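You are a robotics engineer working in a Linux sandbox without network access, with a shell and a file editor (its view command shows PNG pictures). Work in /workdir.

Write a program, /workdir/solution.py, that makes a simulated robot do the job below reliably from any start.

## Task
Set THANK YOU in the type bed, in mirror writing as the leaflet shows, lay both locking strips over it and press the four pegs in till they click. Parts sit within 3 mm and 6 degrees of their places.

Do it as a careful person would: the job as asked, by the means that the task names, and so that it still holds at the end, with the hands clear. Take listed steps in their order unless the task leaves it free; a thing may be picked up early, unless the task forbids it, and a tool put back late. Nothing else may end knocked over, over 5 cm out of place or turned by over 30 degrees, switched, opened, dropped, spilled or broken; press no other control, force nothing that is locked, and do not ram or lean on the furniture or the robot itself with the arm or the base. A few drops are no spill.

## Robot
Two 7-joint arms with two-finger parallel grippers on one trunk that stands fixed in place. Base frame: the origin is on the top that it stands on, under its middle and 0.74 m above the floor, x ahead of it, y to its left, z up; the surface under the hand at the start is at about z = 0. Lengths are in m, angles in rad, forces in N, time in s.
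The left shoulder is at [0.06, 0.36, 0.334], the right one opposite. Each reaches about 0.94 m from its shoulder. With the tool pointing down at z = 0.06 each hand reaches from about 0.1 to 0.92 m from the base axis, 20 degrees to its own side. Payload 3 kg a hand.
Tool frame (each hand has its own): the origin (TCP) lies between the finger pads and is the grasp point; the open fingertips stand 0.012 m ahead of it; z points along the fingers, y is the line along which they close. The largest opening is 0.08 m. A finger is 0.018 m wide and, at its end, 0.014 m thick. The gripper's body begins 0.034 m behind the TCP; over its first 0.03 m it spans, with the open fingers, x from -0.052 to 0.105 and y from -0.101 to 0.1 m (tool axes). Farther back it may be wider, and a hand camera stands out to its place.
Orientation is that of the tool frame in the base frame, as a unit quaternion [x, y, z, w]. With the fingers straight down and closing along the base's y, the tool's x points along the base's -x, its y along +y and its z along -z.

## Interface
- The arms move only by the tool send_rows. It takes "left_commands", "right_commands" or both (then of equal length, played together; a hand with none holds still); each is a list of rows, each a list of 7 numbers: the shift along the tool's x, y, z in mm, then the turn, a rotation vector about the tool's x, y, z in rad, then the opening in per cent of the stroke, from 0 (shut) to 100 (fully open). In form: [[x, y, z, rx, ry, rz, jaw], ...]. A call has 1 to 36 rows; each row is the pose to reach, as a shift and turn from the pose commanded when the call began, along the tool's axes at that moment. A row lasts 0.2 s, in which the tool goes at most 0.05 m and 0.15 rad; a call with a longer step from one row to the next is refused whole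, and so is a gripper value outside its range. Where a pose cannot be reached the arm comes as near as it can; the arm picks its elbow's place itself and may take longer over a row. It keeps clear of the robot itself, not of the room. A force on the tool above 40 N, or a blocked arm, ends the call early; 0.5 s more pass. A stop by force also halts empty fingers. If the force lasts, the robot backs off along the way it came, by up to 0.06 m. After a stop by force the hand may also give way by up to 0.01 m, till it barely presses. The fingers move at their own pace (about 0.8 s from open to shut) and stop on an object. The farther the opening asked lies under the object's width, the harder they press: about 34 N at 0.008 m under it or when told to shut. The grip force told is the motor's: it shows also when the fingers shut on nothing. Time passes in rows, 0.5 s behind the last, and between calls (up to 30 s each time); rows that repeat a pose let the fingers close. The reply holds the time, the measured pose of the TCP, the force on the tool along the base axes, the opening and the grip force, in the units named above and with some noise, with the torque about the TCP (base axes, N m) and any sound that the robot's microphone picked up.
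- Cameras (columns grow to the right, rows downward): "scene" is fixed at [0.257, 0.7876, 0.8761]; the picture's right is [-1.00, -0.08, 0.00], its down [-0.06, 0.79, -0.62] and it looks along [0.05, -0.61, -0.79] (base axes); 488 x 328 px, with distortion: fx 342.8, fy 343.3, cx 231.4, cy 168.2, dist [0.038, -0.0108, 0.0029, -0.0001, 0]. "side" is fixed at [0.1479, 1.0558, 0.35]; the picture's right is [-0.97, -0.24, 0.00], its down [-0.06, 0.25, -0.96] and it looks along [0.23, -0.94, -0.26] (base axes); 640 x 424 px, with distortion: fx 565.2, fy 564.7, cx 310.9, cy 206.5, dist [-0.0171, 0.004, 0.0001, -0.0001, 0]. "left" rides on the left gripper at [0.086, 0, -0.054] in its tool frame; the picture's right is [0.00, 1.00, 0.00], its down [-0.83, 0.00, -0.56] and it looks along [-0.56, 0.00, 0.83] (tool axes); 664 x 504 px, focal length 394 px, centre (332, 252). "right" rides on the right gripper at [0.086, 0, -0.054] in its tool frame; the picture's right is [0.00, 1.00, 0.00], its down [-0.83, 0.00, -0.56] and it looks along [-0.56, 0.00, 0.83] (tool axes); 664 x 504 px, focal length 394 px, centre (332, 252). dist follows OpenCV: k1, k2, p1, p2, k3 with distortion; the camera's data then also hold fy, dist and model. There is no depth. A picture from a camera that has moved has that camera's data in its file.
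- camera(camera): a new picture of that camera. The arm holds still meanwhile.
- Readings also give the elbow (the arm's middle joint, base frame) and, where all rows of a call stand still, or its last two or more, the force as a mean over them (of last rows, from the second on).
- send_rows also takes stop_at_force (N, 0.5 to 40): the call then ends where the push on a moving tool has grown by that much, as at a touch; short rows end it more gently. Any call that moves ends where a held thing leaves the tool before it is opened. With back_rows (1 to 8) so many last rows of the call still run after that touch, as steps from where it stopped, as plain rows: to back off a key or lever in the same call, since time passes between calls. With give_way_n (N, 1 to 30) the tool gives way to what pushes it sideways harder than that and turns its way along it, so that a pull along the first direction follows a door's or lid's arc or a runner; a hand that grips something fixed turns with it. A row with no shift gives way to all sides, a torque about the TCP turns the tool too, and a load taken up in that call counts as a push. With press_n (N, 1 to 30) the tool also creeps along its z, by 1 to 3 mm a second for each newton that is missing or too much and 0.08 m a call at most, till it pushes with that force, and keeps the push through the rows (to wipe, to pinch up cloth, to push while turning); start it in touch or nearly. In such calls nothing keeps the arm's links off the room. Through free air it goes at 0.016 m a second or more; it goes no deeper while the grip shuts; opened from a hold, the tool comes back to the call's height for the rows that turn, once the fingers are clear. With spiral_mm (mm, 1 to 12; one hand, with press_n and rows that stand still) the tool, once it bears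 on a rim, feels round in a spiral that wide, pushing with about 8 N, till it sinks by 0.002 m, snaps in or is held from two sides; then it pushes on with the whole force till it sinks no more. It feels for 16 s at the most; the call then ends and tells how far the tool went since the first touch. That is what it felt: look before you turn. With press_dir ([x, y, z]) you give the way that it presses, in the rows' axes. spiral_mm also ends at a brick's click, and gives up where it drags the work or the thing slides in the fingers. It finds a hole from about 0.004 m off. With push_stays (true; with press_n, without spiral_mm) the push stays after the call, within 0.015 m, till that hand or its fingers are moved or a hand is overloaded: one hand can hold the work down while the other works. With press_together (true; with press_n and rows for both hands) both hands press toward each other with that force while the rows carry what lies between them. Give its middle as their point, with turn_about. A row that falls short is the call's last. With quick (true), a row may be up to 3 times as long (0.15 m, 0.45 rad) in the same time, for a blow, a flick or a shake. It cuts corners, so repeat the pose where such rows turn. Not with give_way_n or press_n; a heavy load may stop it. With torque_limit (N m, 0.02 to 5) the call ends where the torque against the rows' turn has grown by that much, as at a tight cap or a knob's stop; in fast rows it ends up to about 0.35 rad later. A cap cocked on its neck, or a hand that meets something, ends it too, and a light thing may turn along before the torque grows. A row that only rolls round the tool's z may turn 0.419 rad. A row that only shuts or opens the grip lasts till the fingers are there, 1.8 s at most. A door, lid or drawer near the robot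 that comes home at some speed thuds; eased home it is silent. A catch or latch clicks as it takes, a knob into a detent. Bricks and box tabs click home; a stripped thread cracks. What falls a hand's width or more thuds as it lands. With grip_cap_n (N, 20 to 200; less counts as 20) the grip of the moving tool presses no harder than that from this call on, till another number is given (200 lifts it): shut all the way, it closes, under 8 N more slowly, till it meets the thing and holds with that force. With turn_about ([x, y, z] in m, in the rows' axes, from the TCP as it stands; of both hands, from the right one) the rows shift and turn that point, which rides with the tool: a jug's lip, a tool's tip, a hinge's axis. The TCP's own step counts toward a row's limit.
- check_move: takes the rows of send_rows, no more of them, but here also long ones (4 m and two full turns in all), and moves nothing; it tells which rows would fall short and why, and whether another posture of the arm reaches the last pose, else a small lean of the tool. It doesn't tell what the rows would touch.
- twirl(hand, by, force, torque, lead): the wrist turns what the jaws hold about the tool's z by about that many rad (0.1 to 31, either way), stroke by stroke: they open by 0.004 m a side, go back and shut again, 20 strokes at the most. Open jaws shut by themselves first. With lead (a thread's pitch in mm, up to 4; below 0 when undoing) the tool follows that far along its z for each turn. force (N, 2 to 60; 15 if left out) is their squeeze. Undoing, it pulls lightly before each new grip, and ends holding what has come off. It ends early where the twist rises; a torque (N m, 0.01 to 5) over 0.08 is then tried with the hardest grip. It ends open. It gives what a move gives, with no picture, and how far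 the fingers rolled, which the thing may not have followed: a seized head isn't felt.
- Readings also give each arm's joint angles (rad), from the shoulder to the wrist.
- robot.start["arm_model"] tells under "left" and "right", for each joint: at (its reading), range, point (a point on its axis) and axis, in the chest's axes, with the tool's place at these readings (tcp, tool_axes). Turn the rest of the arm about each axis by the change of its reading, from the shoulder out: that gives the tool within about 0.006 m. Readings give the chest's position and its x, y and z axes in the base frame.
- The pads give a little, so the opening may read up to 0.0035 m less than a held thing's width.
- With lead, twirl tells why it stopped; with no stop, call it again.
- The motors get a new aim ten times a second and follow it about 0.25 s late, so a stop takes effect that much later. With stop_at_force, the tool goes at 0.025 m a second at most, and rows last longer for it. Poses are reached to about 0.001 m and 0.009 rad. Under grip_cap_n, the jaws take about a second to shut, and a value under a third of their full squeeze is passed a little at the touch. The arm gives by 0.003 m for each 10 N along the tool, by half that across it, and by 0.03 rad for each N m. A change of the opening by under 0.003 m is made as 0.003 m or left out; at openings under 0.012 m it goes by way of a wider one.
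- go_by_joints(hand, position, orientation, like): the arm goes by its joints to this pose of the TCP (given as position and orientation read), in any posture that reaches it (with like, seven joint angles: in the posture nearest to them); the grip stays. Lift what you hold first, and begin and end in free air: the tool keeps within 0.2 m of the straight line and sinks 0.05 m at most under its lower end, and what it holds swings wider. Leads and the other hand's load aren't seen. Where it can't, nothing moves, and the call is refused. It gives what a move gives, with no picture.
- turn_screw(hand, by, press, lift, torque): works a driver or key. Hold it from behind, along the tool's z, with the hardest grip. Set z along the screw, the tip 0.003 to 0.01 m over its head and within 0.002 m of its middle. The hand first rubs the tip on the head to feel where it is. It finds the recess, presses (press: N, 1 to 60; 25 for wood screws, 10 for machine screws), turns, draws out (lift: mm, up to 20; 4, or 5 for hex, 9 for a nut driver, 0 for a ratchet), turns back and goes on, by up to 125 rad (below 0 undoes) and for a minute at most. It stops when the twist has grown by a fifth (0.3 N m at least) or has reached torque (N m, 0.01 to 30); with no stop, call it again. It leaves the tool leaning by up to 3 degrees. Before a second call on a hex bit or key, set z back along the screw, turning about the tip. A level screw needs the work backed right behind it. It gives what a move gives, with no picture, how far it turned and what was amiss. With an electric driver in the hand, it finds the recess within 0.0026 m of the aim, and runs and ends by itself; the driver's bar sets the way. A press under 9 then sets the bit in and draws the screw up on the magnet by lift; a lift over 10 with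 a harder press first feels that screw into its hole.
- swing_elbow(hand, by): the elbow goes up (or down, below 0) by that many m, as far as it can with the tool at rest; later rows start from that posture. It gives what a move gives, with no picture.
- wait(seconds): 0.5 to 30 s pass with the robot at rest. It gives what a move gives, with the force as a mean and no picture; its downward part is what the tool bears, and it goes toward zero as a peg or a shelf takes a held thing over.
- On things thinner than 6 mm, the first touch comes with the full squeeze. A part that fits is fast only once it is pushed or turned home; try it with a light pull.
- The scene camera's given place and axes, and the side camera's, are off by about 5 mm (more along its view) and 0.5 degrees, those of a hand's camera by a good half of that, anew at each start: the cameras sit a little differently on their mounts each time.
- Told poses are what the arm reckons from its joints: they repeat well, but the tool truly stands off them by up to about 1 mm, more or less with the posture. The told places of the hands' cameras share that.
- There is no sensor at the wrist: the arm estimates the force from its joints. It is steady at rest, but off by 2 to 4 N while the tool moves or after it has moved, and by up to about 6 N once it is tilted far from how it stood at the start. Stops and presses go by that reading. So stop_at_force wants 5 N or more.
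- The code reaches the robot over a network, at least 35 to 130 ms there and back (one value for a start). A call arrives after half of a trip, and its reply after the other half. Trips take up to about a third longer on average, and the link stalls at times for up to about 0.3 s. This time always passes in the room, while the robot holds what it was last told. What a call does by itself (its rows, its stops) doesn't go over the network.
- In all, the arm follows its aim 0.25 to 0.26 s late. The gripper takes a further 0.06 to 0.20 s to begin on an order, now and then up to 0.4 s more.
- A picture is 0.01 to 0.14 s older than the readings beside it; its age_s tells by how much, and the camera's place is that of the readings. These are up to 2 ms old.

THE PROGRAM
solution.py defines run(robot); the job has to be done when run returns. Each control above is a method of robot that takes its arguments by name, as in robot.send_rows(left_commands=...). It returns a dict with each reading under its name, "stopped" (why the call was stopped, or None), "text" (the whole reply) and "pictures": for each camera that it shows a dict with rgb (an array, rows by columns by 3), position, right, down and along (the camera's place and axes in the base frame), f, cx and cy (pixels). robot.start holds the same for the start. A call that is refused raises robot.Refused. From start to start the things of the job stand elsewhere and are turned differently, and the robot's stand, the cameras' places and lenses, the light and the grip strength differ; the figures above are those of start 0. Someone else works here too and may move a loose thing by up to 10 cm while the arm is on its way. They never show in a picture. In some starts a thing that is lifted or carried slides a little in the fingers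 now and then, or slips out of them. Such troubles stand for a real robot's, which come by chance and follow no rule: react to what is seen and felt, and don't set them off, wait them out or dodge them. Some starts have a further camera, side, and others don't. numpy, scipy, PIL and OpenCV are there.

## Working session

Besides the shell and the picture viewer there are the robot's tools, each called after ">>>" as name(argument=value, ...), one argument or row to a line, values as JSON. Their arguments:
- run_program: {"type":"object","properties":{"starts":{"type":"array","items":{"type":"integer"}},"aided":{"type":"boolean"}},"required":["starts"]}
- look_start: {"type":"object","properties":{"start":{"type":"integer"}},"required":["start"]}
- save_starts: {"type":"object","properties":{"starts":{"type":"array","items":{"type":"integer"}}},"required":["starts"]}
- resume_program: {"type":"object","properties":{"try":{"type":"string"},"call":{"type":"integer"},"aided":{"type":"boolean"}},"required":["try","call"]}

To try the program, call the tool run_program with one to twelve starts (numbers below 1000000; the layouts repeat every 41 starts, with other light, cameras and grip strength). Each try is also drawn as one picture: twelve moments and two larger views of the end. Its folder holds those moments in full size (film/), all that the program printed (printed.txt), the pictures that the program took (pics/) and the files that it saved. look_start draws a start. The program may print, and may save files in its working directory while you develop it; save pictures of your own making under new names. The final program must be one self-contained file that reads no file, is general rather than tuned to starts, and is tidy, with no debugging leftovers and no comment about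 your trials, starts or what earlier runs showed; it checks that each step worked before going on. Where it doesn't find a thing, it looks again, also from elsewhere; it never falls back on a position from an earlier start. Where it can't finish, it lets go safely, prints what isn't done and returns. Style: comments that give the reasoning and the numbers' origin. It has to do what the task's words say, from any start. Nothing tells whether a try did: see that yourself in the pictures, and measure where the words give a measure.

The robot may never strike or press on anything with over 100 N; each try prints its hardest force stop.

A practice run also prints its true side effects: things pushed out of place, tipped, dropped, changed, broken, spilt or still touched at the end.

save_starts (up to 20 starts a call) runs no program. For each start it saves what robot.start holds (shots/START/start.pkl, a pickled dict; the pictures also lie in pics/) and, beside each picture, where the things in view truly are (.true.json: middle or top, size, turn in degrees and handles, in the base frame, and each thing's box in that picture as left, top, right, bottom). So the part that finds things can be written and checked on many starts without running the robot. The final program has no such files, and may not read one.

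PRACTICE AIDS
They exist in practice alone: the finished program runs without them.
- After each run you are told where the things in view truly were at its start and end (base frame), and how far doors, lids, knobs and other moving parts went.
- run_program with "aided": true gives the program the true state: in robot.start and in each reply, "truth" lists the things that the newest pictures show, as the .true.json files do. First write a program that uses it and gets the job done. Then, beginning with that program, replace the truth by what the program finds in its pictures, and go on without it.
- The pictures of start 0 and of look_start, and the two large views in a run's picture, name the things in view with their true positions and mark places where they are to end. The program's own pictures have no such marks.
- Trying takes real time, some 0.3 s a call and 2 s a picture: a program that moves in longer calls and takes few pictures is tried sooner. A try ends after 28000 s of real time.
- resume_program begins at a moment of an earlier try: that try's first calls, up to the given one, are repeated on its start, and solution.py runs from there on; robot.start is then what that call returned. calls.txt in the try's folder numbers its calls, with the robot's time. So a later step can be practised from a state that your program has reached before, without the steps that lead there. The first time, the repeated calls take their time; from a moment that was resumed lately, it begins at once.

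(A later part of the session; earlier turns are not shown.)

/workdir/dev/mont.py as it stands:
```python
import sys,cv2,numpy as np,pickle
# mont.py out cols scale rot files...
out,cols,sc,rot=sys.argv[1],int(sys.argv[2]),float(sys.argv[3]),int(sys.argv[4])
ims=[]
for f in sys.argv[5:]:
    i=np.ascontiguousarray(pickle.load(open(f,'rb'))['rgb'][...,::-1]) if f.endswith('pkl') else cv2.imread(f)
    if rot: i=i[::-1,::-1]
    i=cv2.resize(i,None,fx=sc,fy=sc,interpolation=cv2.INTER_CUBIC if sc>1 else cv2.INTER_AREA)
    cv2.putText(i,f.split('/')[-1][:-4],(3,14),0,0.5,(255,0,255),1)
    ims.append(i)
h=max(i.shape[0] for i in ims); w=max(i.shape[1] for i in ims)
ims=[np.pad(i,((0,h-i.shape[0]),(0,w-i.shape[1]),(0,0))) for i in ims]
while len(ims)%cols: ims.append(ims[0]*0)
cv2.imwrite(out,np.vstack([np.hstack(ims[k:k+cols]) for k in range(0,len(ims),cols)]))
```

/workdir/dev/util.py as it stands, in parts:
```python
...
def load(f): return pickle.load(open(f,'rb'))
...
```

```bash
cd /workdir && R=runs/008_start0; grep RESULT $R/printed.txt; head -40 $R/printed.txt | cut -c1-200; python dev/mont.py pics/m.png 3 0.9 0 $R/v00*.pkl
```

```text
RESULT 0 0 [ 0.2 -0.4 42. ] [-1.3, -1.6, -0.9]
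RESULT 0.5 0 [ 0.4   0.49 50.5 ] [-1.3, -1.1, 1.2]
RESULT -0.5 0 [ 0.2 -0.5 49.6] [-0.9, -1.3, -0.4]
RESULT 1 0 [ 0.3   0.19 50.  ] [-1.2, -0.7, 0.9]
RESULT -1 0 [-0.6  0.2 49.7] [-0.3, -2.2, -0.1]
RESULT 1.5 0 [ 1.   -0.51 49.2 ] [-0.6, -1.6, 1.1]
RESULT -1.5 0 [-0.7  0.4 49.9] [-0.1, -3.3, 0.3]
RESULT 2.2 0 [ 1.3  -0.11 49.2 ] [0.9, -0.9, 0.5]
RESULT -2.2 0 [-1.1  0.6 50.2] [0.1, -2.7, 1.7]
RESULT 0 0.6 [-0.4  0.4 49.4] [-0.7, -1.7, -0.4]
RESULT 0 -0.6 [ 0.29 -0.81 48.6 ] [-0.1, -3.5, -2.2]
RESULT 0 1.2 [-0.9  1.1 50.4] [0.0, -0.8, 2.1]
RESULT 0 -1.2 [ 0.19 -1.2  41.  ] [-0.9, -0.6, 1.8]
RESULT 0 2 [-0.1  1.3 50.2] [-0.9, -1.7, -0.9]
RESULT 0 -2 [ 0.19 -1.1  40.5 ] [-0.3, -1.5, 0.9]
move right [ 0.45 -0.45  0.3 ] err [-0.2 -0.4  0.3] 0.0 q [-0.087, -0.415, -0.136, 2.585, -0.066, 0.97, -0.176] F [-1.5, 1.7, 0.2] w 0.08 t 2.0
move left [0.382 0.247 0.2  ] err [-0.2  0.   0.4] 0.0028 q [0.408, -0.412, -0.08, 2.882, -0.058, 0.67, -1.26] F [1.5, -0.8, -0.4] w 0.08 t 5.3
move left [0.382 0.247 0.075] err [-0.2  0.  -0.2] 0.0052 q [0.429, 0.063, -0.087, 2.897, 0.01, 0.18, -1.304] F [-0.7, -2.2, -0.9] w 0.0356 t 6.9
move left [0.382 0.247 0.03 ] err [-0.3  0.   0.2] 0.0052 q [0.379, 0.257, -0.021, 2.859, 0.07, 0.024, -1.347] F [-1.2, -1.2, 0.2] w 0.0356 t 8.6
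move left [0.382 0.247 0.03 ] err [-0.2  0.1  0. ] 0.0071 q [0.367, 0.257, -0.01, 2.854, 0.072, 0.037, -1.353] F [-1.0, -1.0, -0.4] w 0.0233 t 10.1
time_s: 10.1
left_position: [0.3818, 0.2471, 0.03]
left_orientation: [0.73, 0.683, -0.001, -0.003]
left_contact_force: [-1.0, -1.0, -0.4]
left_mean force: [-1.09, -1.16, -0.31]
left_ft_torque: [0.21, -0.13, 0.06]
left_grip_width: 0.0233
left_grasp_force: 34.3
left_joint angles: [0.367, 0.257, -0.01, 2.854, 0.072, 0.037, -1.353]
left_elbow: [0.2098, 0.3031, 0.6189]
right_position: [0.4503, -0.45, 0.3003]
right_orientation: [0.0, 1.0, 0.0, 0.0]
right_contact_force: [-1.5, 1.7, 0.3]
right_mean force: [-1.55, 1.52, 0.33]
right_ft_torque: [-0.11, 0.03, -0.15]
right_grip_width: 0.08
right_grasp_force: 0.0
right_joint angles: [-0.087, -0.415, -0.136, 2.583, -0.066, 0.97, -0.175]
right_elbow: [0.0071, -0.367, 0.656]
left joints allow a turn about the tool's z of: [3.142, -4.363]
chest position: [0.0002, -0.0, 0.3341]
chest axes: [[1.0, 0.0, 0.0], [0.0, 1.0, 0.0], [0.0, 0.0, 1.0]]
move left [0.382 0.247 0.09 ] err [-0.7  0.3 -0.1] 0.0028 q [0.407, -0.003, -0.07, 2.904, -0.005, 0.243, -1.297] F [-1.0, -0.1, -0.7] w 0.0233 t 11.4
move left [0.2895 0.0911 0.09  ] err [-0.9 -0.3  0.5] 0.0045 q [0.653, 0.021, 0.209, 2.864, -0.019, 0.262, -0.684] F [-1.0, -0.2, -0.2] w 0.0233 t 13.2
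move left [0.2895 0.0911 0.066 ] err [-0.8  0.2 -0.2] 0.0045 q [0.653, 0.124, 0.18, 2.854, -0.115, 0.168, -0.62] F [-1.5, -2.0, -0.7] w 0.0233 t 14.3
move left [0.2895 0.0911 0.058 ] err [-0.7  0.1  0.1] 0.0021 q [0.731, 0.154, 0.106, 2.848, -0.098, 0.14, -0.634] F [-1.3, -1.7, -0.6] w 0.0233 t 15.3
===== 0 0
move left [0.2895 0.0911 0.058 ] err [-0.6  0.1  0.1] 0.0045 q [0.731, 0.154, 0.106, 2.848, -0.098, 0.14, -0.634] F [-1.5, -1.6, -0.7] w 0.0233 t 16.4
STOP stopped in row 6 (left hand): the force on the tool changed by as much as was asked; the commanded pose now lies on the row's line, as far along as the tool got
move left [0.2895 0.0911 0.036 ] err [-0.4 -0.2  6. ] 0.0045 q [0.759, 0.223, 0.068, 2.833, -0.136, 0.086, -0.604] F [-1.3, -1.6, -0.9] w 0.0233 t 18.2
RESULT 0 0 [ 0.2 -0.4 42. ] [-1.3, -1.6, -0.9]
move left [0.2891 0.0909 0.058 ] err [-0.2  0.  -0.4] 0.0057 q [0.742, 0.157, 0.094, 2.843, -0.119, 0.148, -0.611] F [-0.8, -1.1, -0.2] w 0.0233 t 19.4
===== 0.5 0
move left [0.2895 0.0906 0.058 ] err [ 0.6  0.3 -0.5] 0.0057 q [0.74, 0.157, 0.094, 2.841, -0.119, 0.148, -0.614] F [-1.1, -0.7, 0.2] w 0.0233 t 20.4
STOP stopped in row 4 (left hand): the force on the tool changed by as much as was asked; the commanded pose now lies on the row's line, as far along as the tool got
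```

View /workdir/pics/m.png

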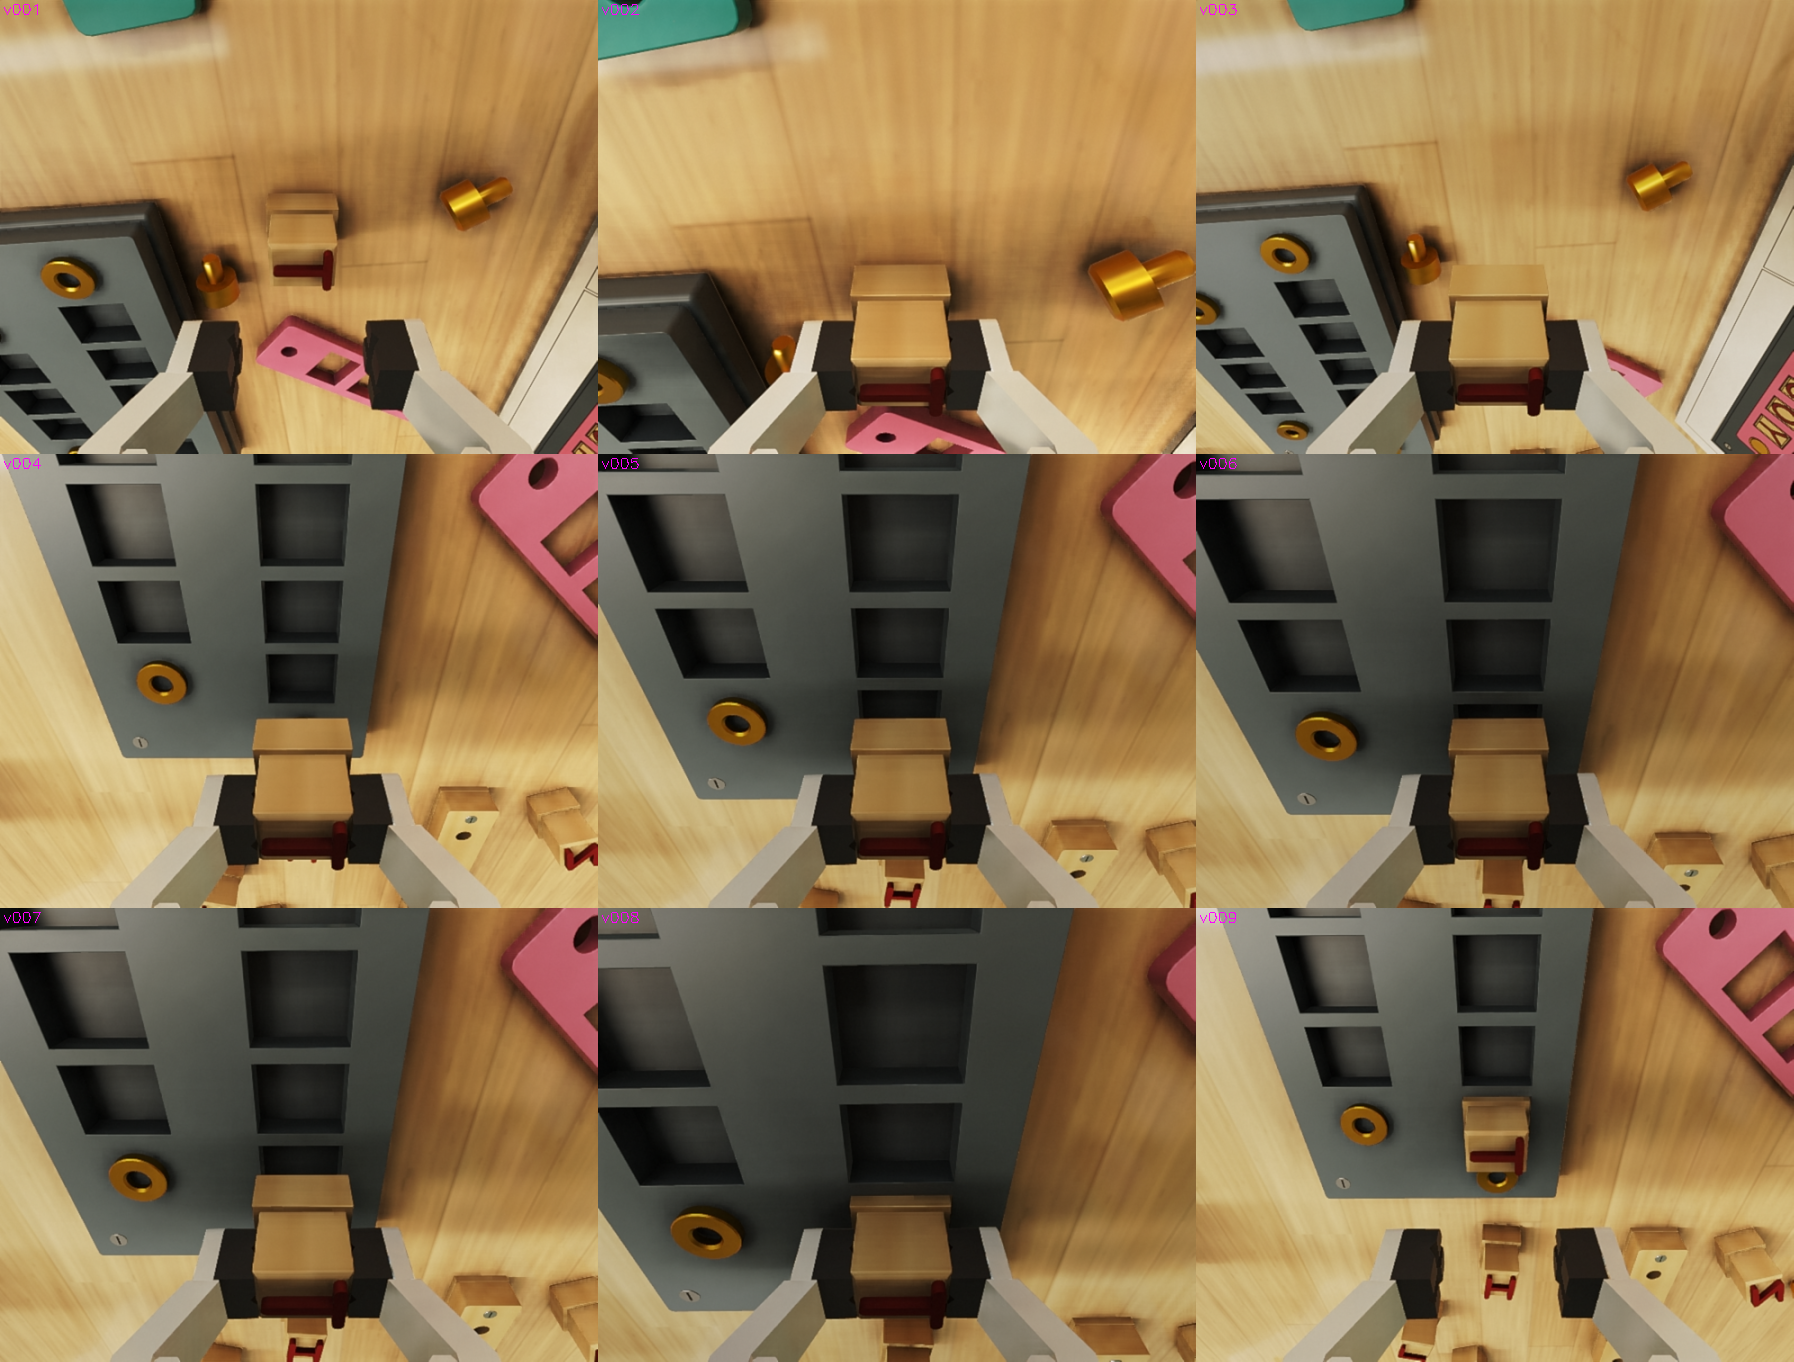

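```bash
cd /workdir && cat > dev/truth.py <<'E'
import json,glob,numpy as np
def things(s):
    T={}
    for f in glob.glob(f'/workdir/shots/{s}/pics/*.true.json'):
        for t in json.load(open(f))['things']:
            T[(t['name'],tuple(t.get('centre',t.get('top',[]))))]=t
    return list(T.values())
E
python - <<'E'
import sys; sys.path.insert(0,'dev')
from truth import *
from collections import Counter
C=Counter()
for s in range(41):
    T=things(s)
    parts=[t for t in T if 'block' in t['name'] or 'locking' in t['name']]
    out=[]
    for t in T:
        if t in parts: continue
        C[(t['name'],tuple(t['size']))]+=1
        c=np.array(t['centre'][:2]); a=np.radians(t['yaw']); R=np.array([[np.cos(a),-np.sin(a)],[np.sin(a),np.cos(a)]])
        d=[(np.linalg.norm(np.maximum(np.abs((np.array(p['centre'][:2])-c)@R)-np.array(t['size'][:2])/2,0)),p['name']) for p in parts if p['name'] not in('letter e block','letter l block')]
        m=min(d); out.append(f"{t['name'][:8]} {c} {m[0]:.3f} {m[1][-12:]}")
    print(s,len(parts),' | '.join(out))
print(C)
E
python dev/mont.py pics/m.png 4 1 0 shots/{1,2,3,4,5,6,7,8,9,10,11,19}/pics/000_scene.png
```

```text
0 14 leaflet [0.605 0.252] 0.057 locking peg | carton o [ 0.64 -0.47] 0.333 locking peg
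1 15 leaflet [0.664 0.2  ] 0.040 tter n block
2 15 leaflet [0.604 0.041] 0.036 locking peg
3 15 leaflet [0.597 0.212] 0.033 locking peg
4 15 leaflet [0.664 0.2  ] 0.052 ocking strip
5 14 leaflet [0.664 0.089] 0.036 tter o block | carton o [ 0.69 -0.52] 0.279 locking peg
6 15 leaflet [ 0.66 -0.03] 0.066 tter n block
7 15 leaflet [0.664 0.1  ] 0.059 tter k block
8 15 leaflet [0.659 0.037] 0.081 tter o block
9 15 leaflet [ 0.666 -0.001] 0.029 tter o block
10 15 leaflet [0.614 0.15 ] 0.070 locking peg
11 14 leaflet [0.665 0.095] 0.050 locking peg | carton o [ 0.69 -0.52] 0.196 tter y block
12 15 leaflet [0.654 0.189] 0.058 ocking strip
13 15 leaflet [ 0.657 -0.055] 0.053 tter k block
14 15 leaflet [0.664 0.1  ] 0.045 locking peg
15 14 leaflet [0.654 0.119] 0.044 locking peg | carton o [ 0.69 -0.52] 0.232 tter n block
16 15 leaflet [0.664 0.1  ] 0.042 locking peg
17 15 leaflet [0.664 0.1  ] 0.047 tter y block
18 15 leaflet [0.664 0.2  ] 0.063 tter a block
19 15 leaflet [ 0.469 -0.136] 0.047 locking peg
20 15 leaflet [0.651 0.115] 0.053 tter h block
21 14 leaflet [ 0.603 -0.038] 0.039 tter h block | carton o [ 0.64 -0.62] 0.274 tter u block
22 15 leaflet [0.652 0.192] 0.041 locking peg
23 14 leaflet [0.665 0.1  ] 0.070 tter k block | carton o [ 0.69 -0.52] 0.253 locking peg
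24 15 leaflet [0.614 0.1  ] 0.072 tter t block
25 15 leaflet [ 0.651 -0.092] 0.062 locking peg
26 15 leaflet [ 0.665 -0.026] 0.075 locking peg
27 14 leaflet [0.664 0.05 ] 0.077 locking peg | carton o [ 0.69 -0.57] 0.193 locking peg
28 15 leaflet [ 0.657 -0.025] 0.035 locking peg
29 15 leaflet [0.639 0.112] 0.046 tter u block
30 15 leaflet [0.659 0.07 ] 0.054 tter n block
31 15 leaflet [ 0.663 -0.012] 0.048 tter a block
32 15 leaflet [ 0.664 -0.05 ] 0.062 ocking strip
33 15 leaflet [0.662 0.008] 0.050 tter n block
34 14 leaflet [ 0.609 -0.021] 0.037 locking peg | carton o [ 0.64 -0.62] 0.202 tter y block
35 15 leaflet [0.613 0.028] 0.037 tter y block
36 16 
37 15 leaflet [ 0.66  -0.024] 0.044 tter n block
38 15 leaflet [ 0.656 -0.097] 0.063 locking peg
39 15 leaflet [0.664 0.2  ] 0.041 tter n block
40 15 leaflet [0.664 0.1  ] 0.029 locking peg
Counter({('leaflet', (0.42, 0.193, 0.265)): 40, ('carton of blank cards', (0.16, 0.115, 0.07)): 8})
```

View /workdir/pics/m.png

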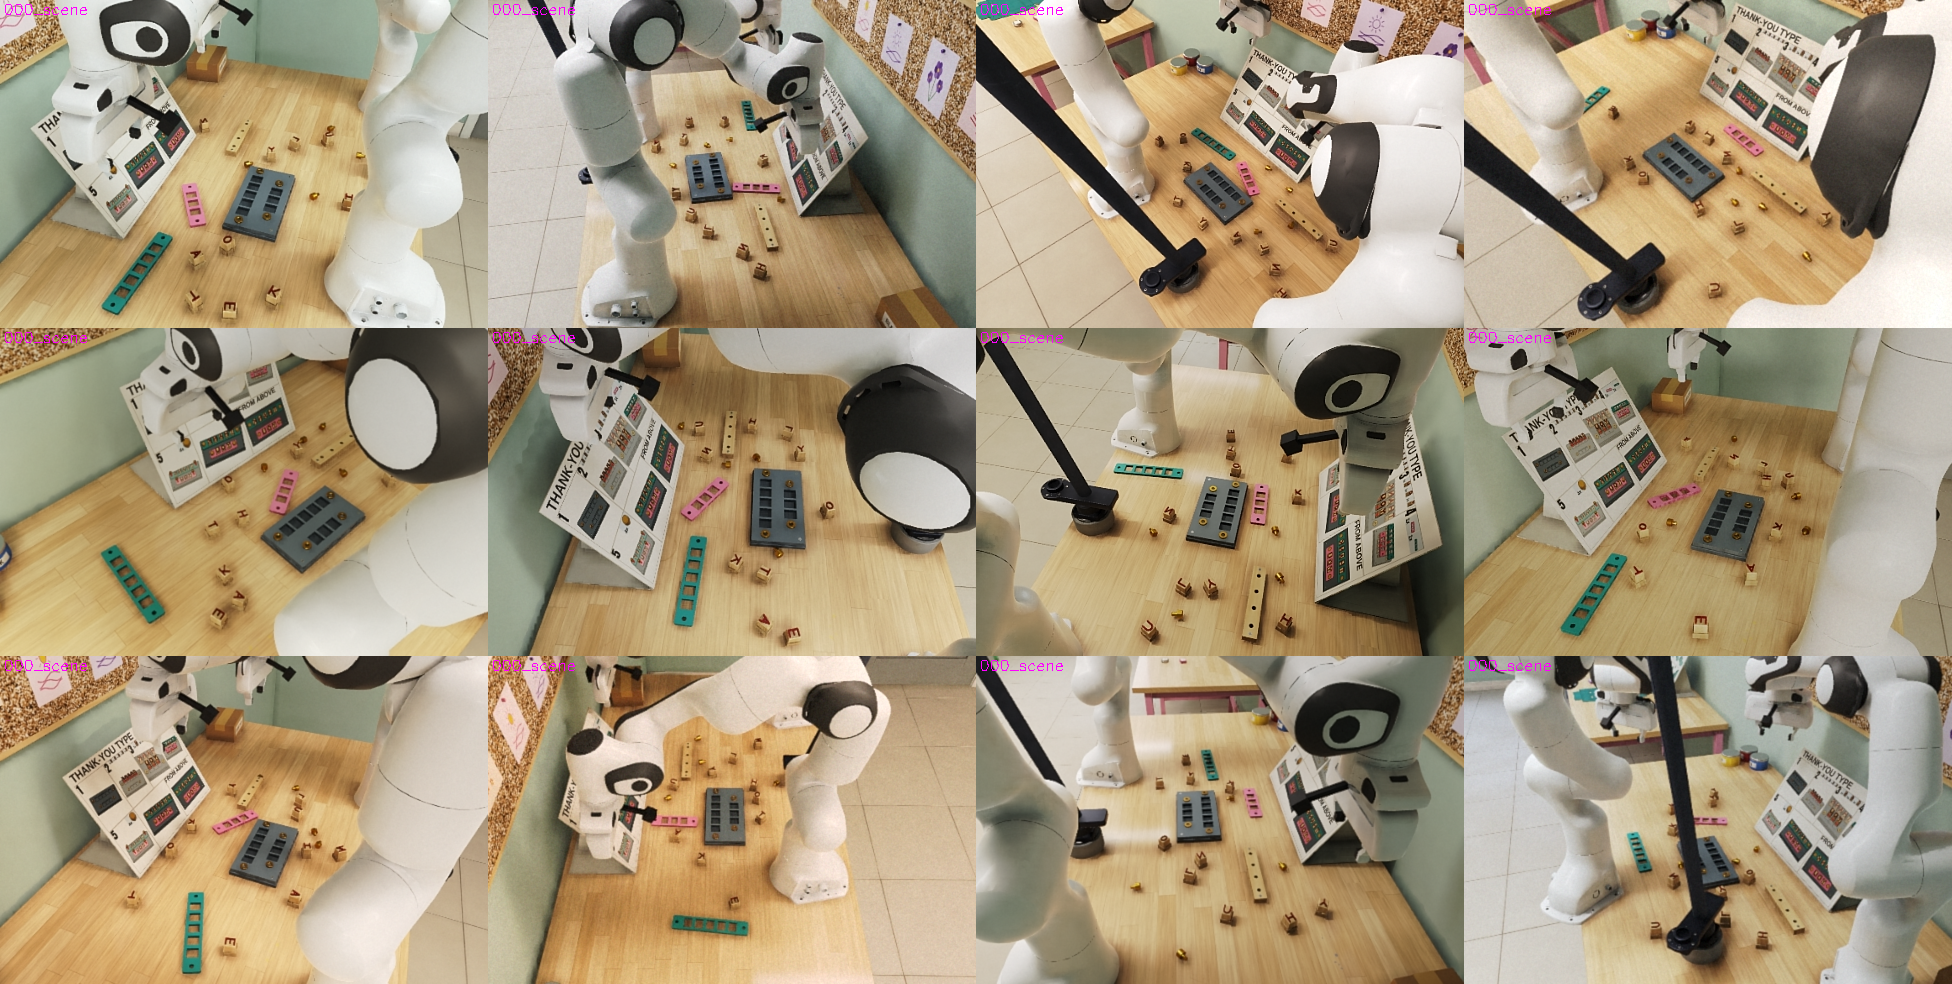

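```bash
cd /workdir && python - <<'E'
import sys; sys.path.insert(0,'dev')
from truth import *
import cv2,pickle
im=np.full((1000,1500,3),255,np.uint8)
f=lambda x,y:(int(750-y*1000),int(800-x*1000))
for g in np.arange(-0.7,0.81,0.1):
    cv2.line(im,f(g,-1),f(g,1),(220,220,220)); cv2.line(im,f(-1,g),f(1,g),(220,220,220))
    cv2.putText(im,'%.1f'%g,f(g,0.74),0,0.4,(0,0,0)); cv2.putText(im,'%.1f'%g,f(-0.17,g),0,0.4,(0,0,0))
for y in(0.36,-0.36): cv2.circle(im,f(0.06,y),75,(0,0,0)); cv2.circle(im,f(0.06,y),295,(150,150,150))
cv2.circle(im,f(0,0),50,(0,0,0))
for s in range(41):
    S=pickle.load(open(f'shots/{s}/start.pkl','rb'))
    for h in('left','right'): cv2.drawMarker(im,f(*S[h+'_position'][:2]),(0,0,0),cv2.MARKER_CROSS,10)
    for t in things(s):
        x,y=t['centre'][:2]; n=t['name']
        if 'strip' in n:
            a=np.radians(t['yaw']); L=t['size'][0]/2
            cv2.line(im,f(x-L*np.cos(a),y-L*np.sin(a)),f(x+L*np.cos(a),y+L*np.sin(a)),(0,150,0) if 'long' in n else (200,100,255),1)
        elif 'peg' in n: cv2.circle(im,f(x,y),4,(0,170,220),-1)
        elif 'block' in n: cv2.circle(im,f(x,y),4,(0,0,200) if n[7] not in 'el' else (200,0,0),-1)
        if s==19: cv2.circle(im,f(x,y),8,(0,0,0),1)
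cv2.imwrite('pics/m.png',im)
E
```

```text
(no output)
```

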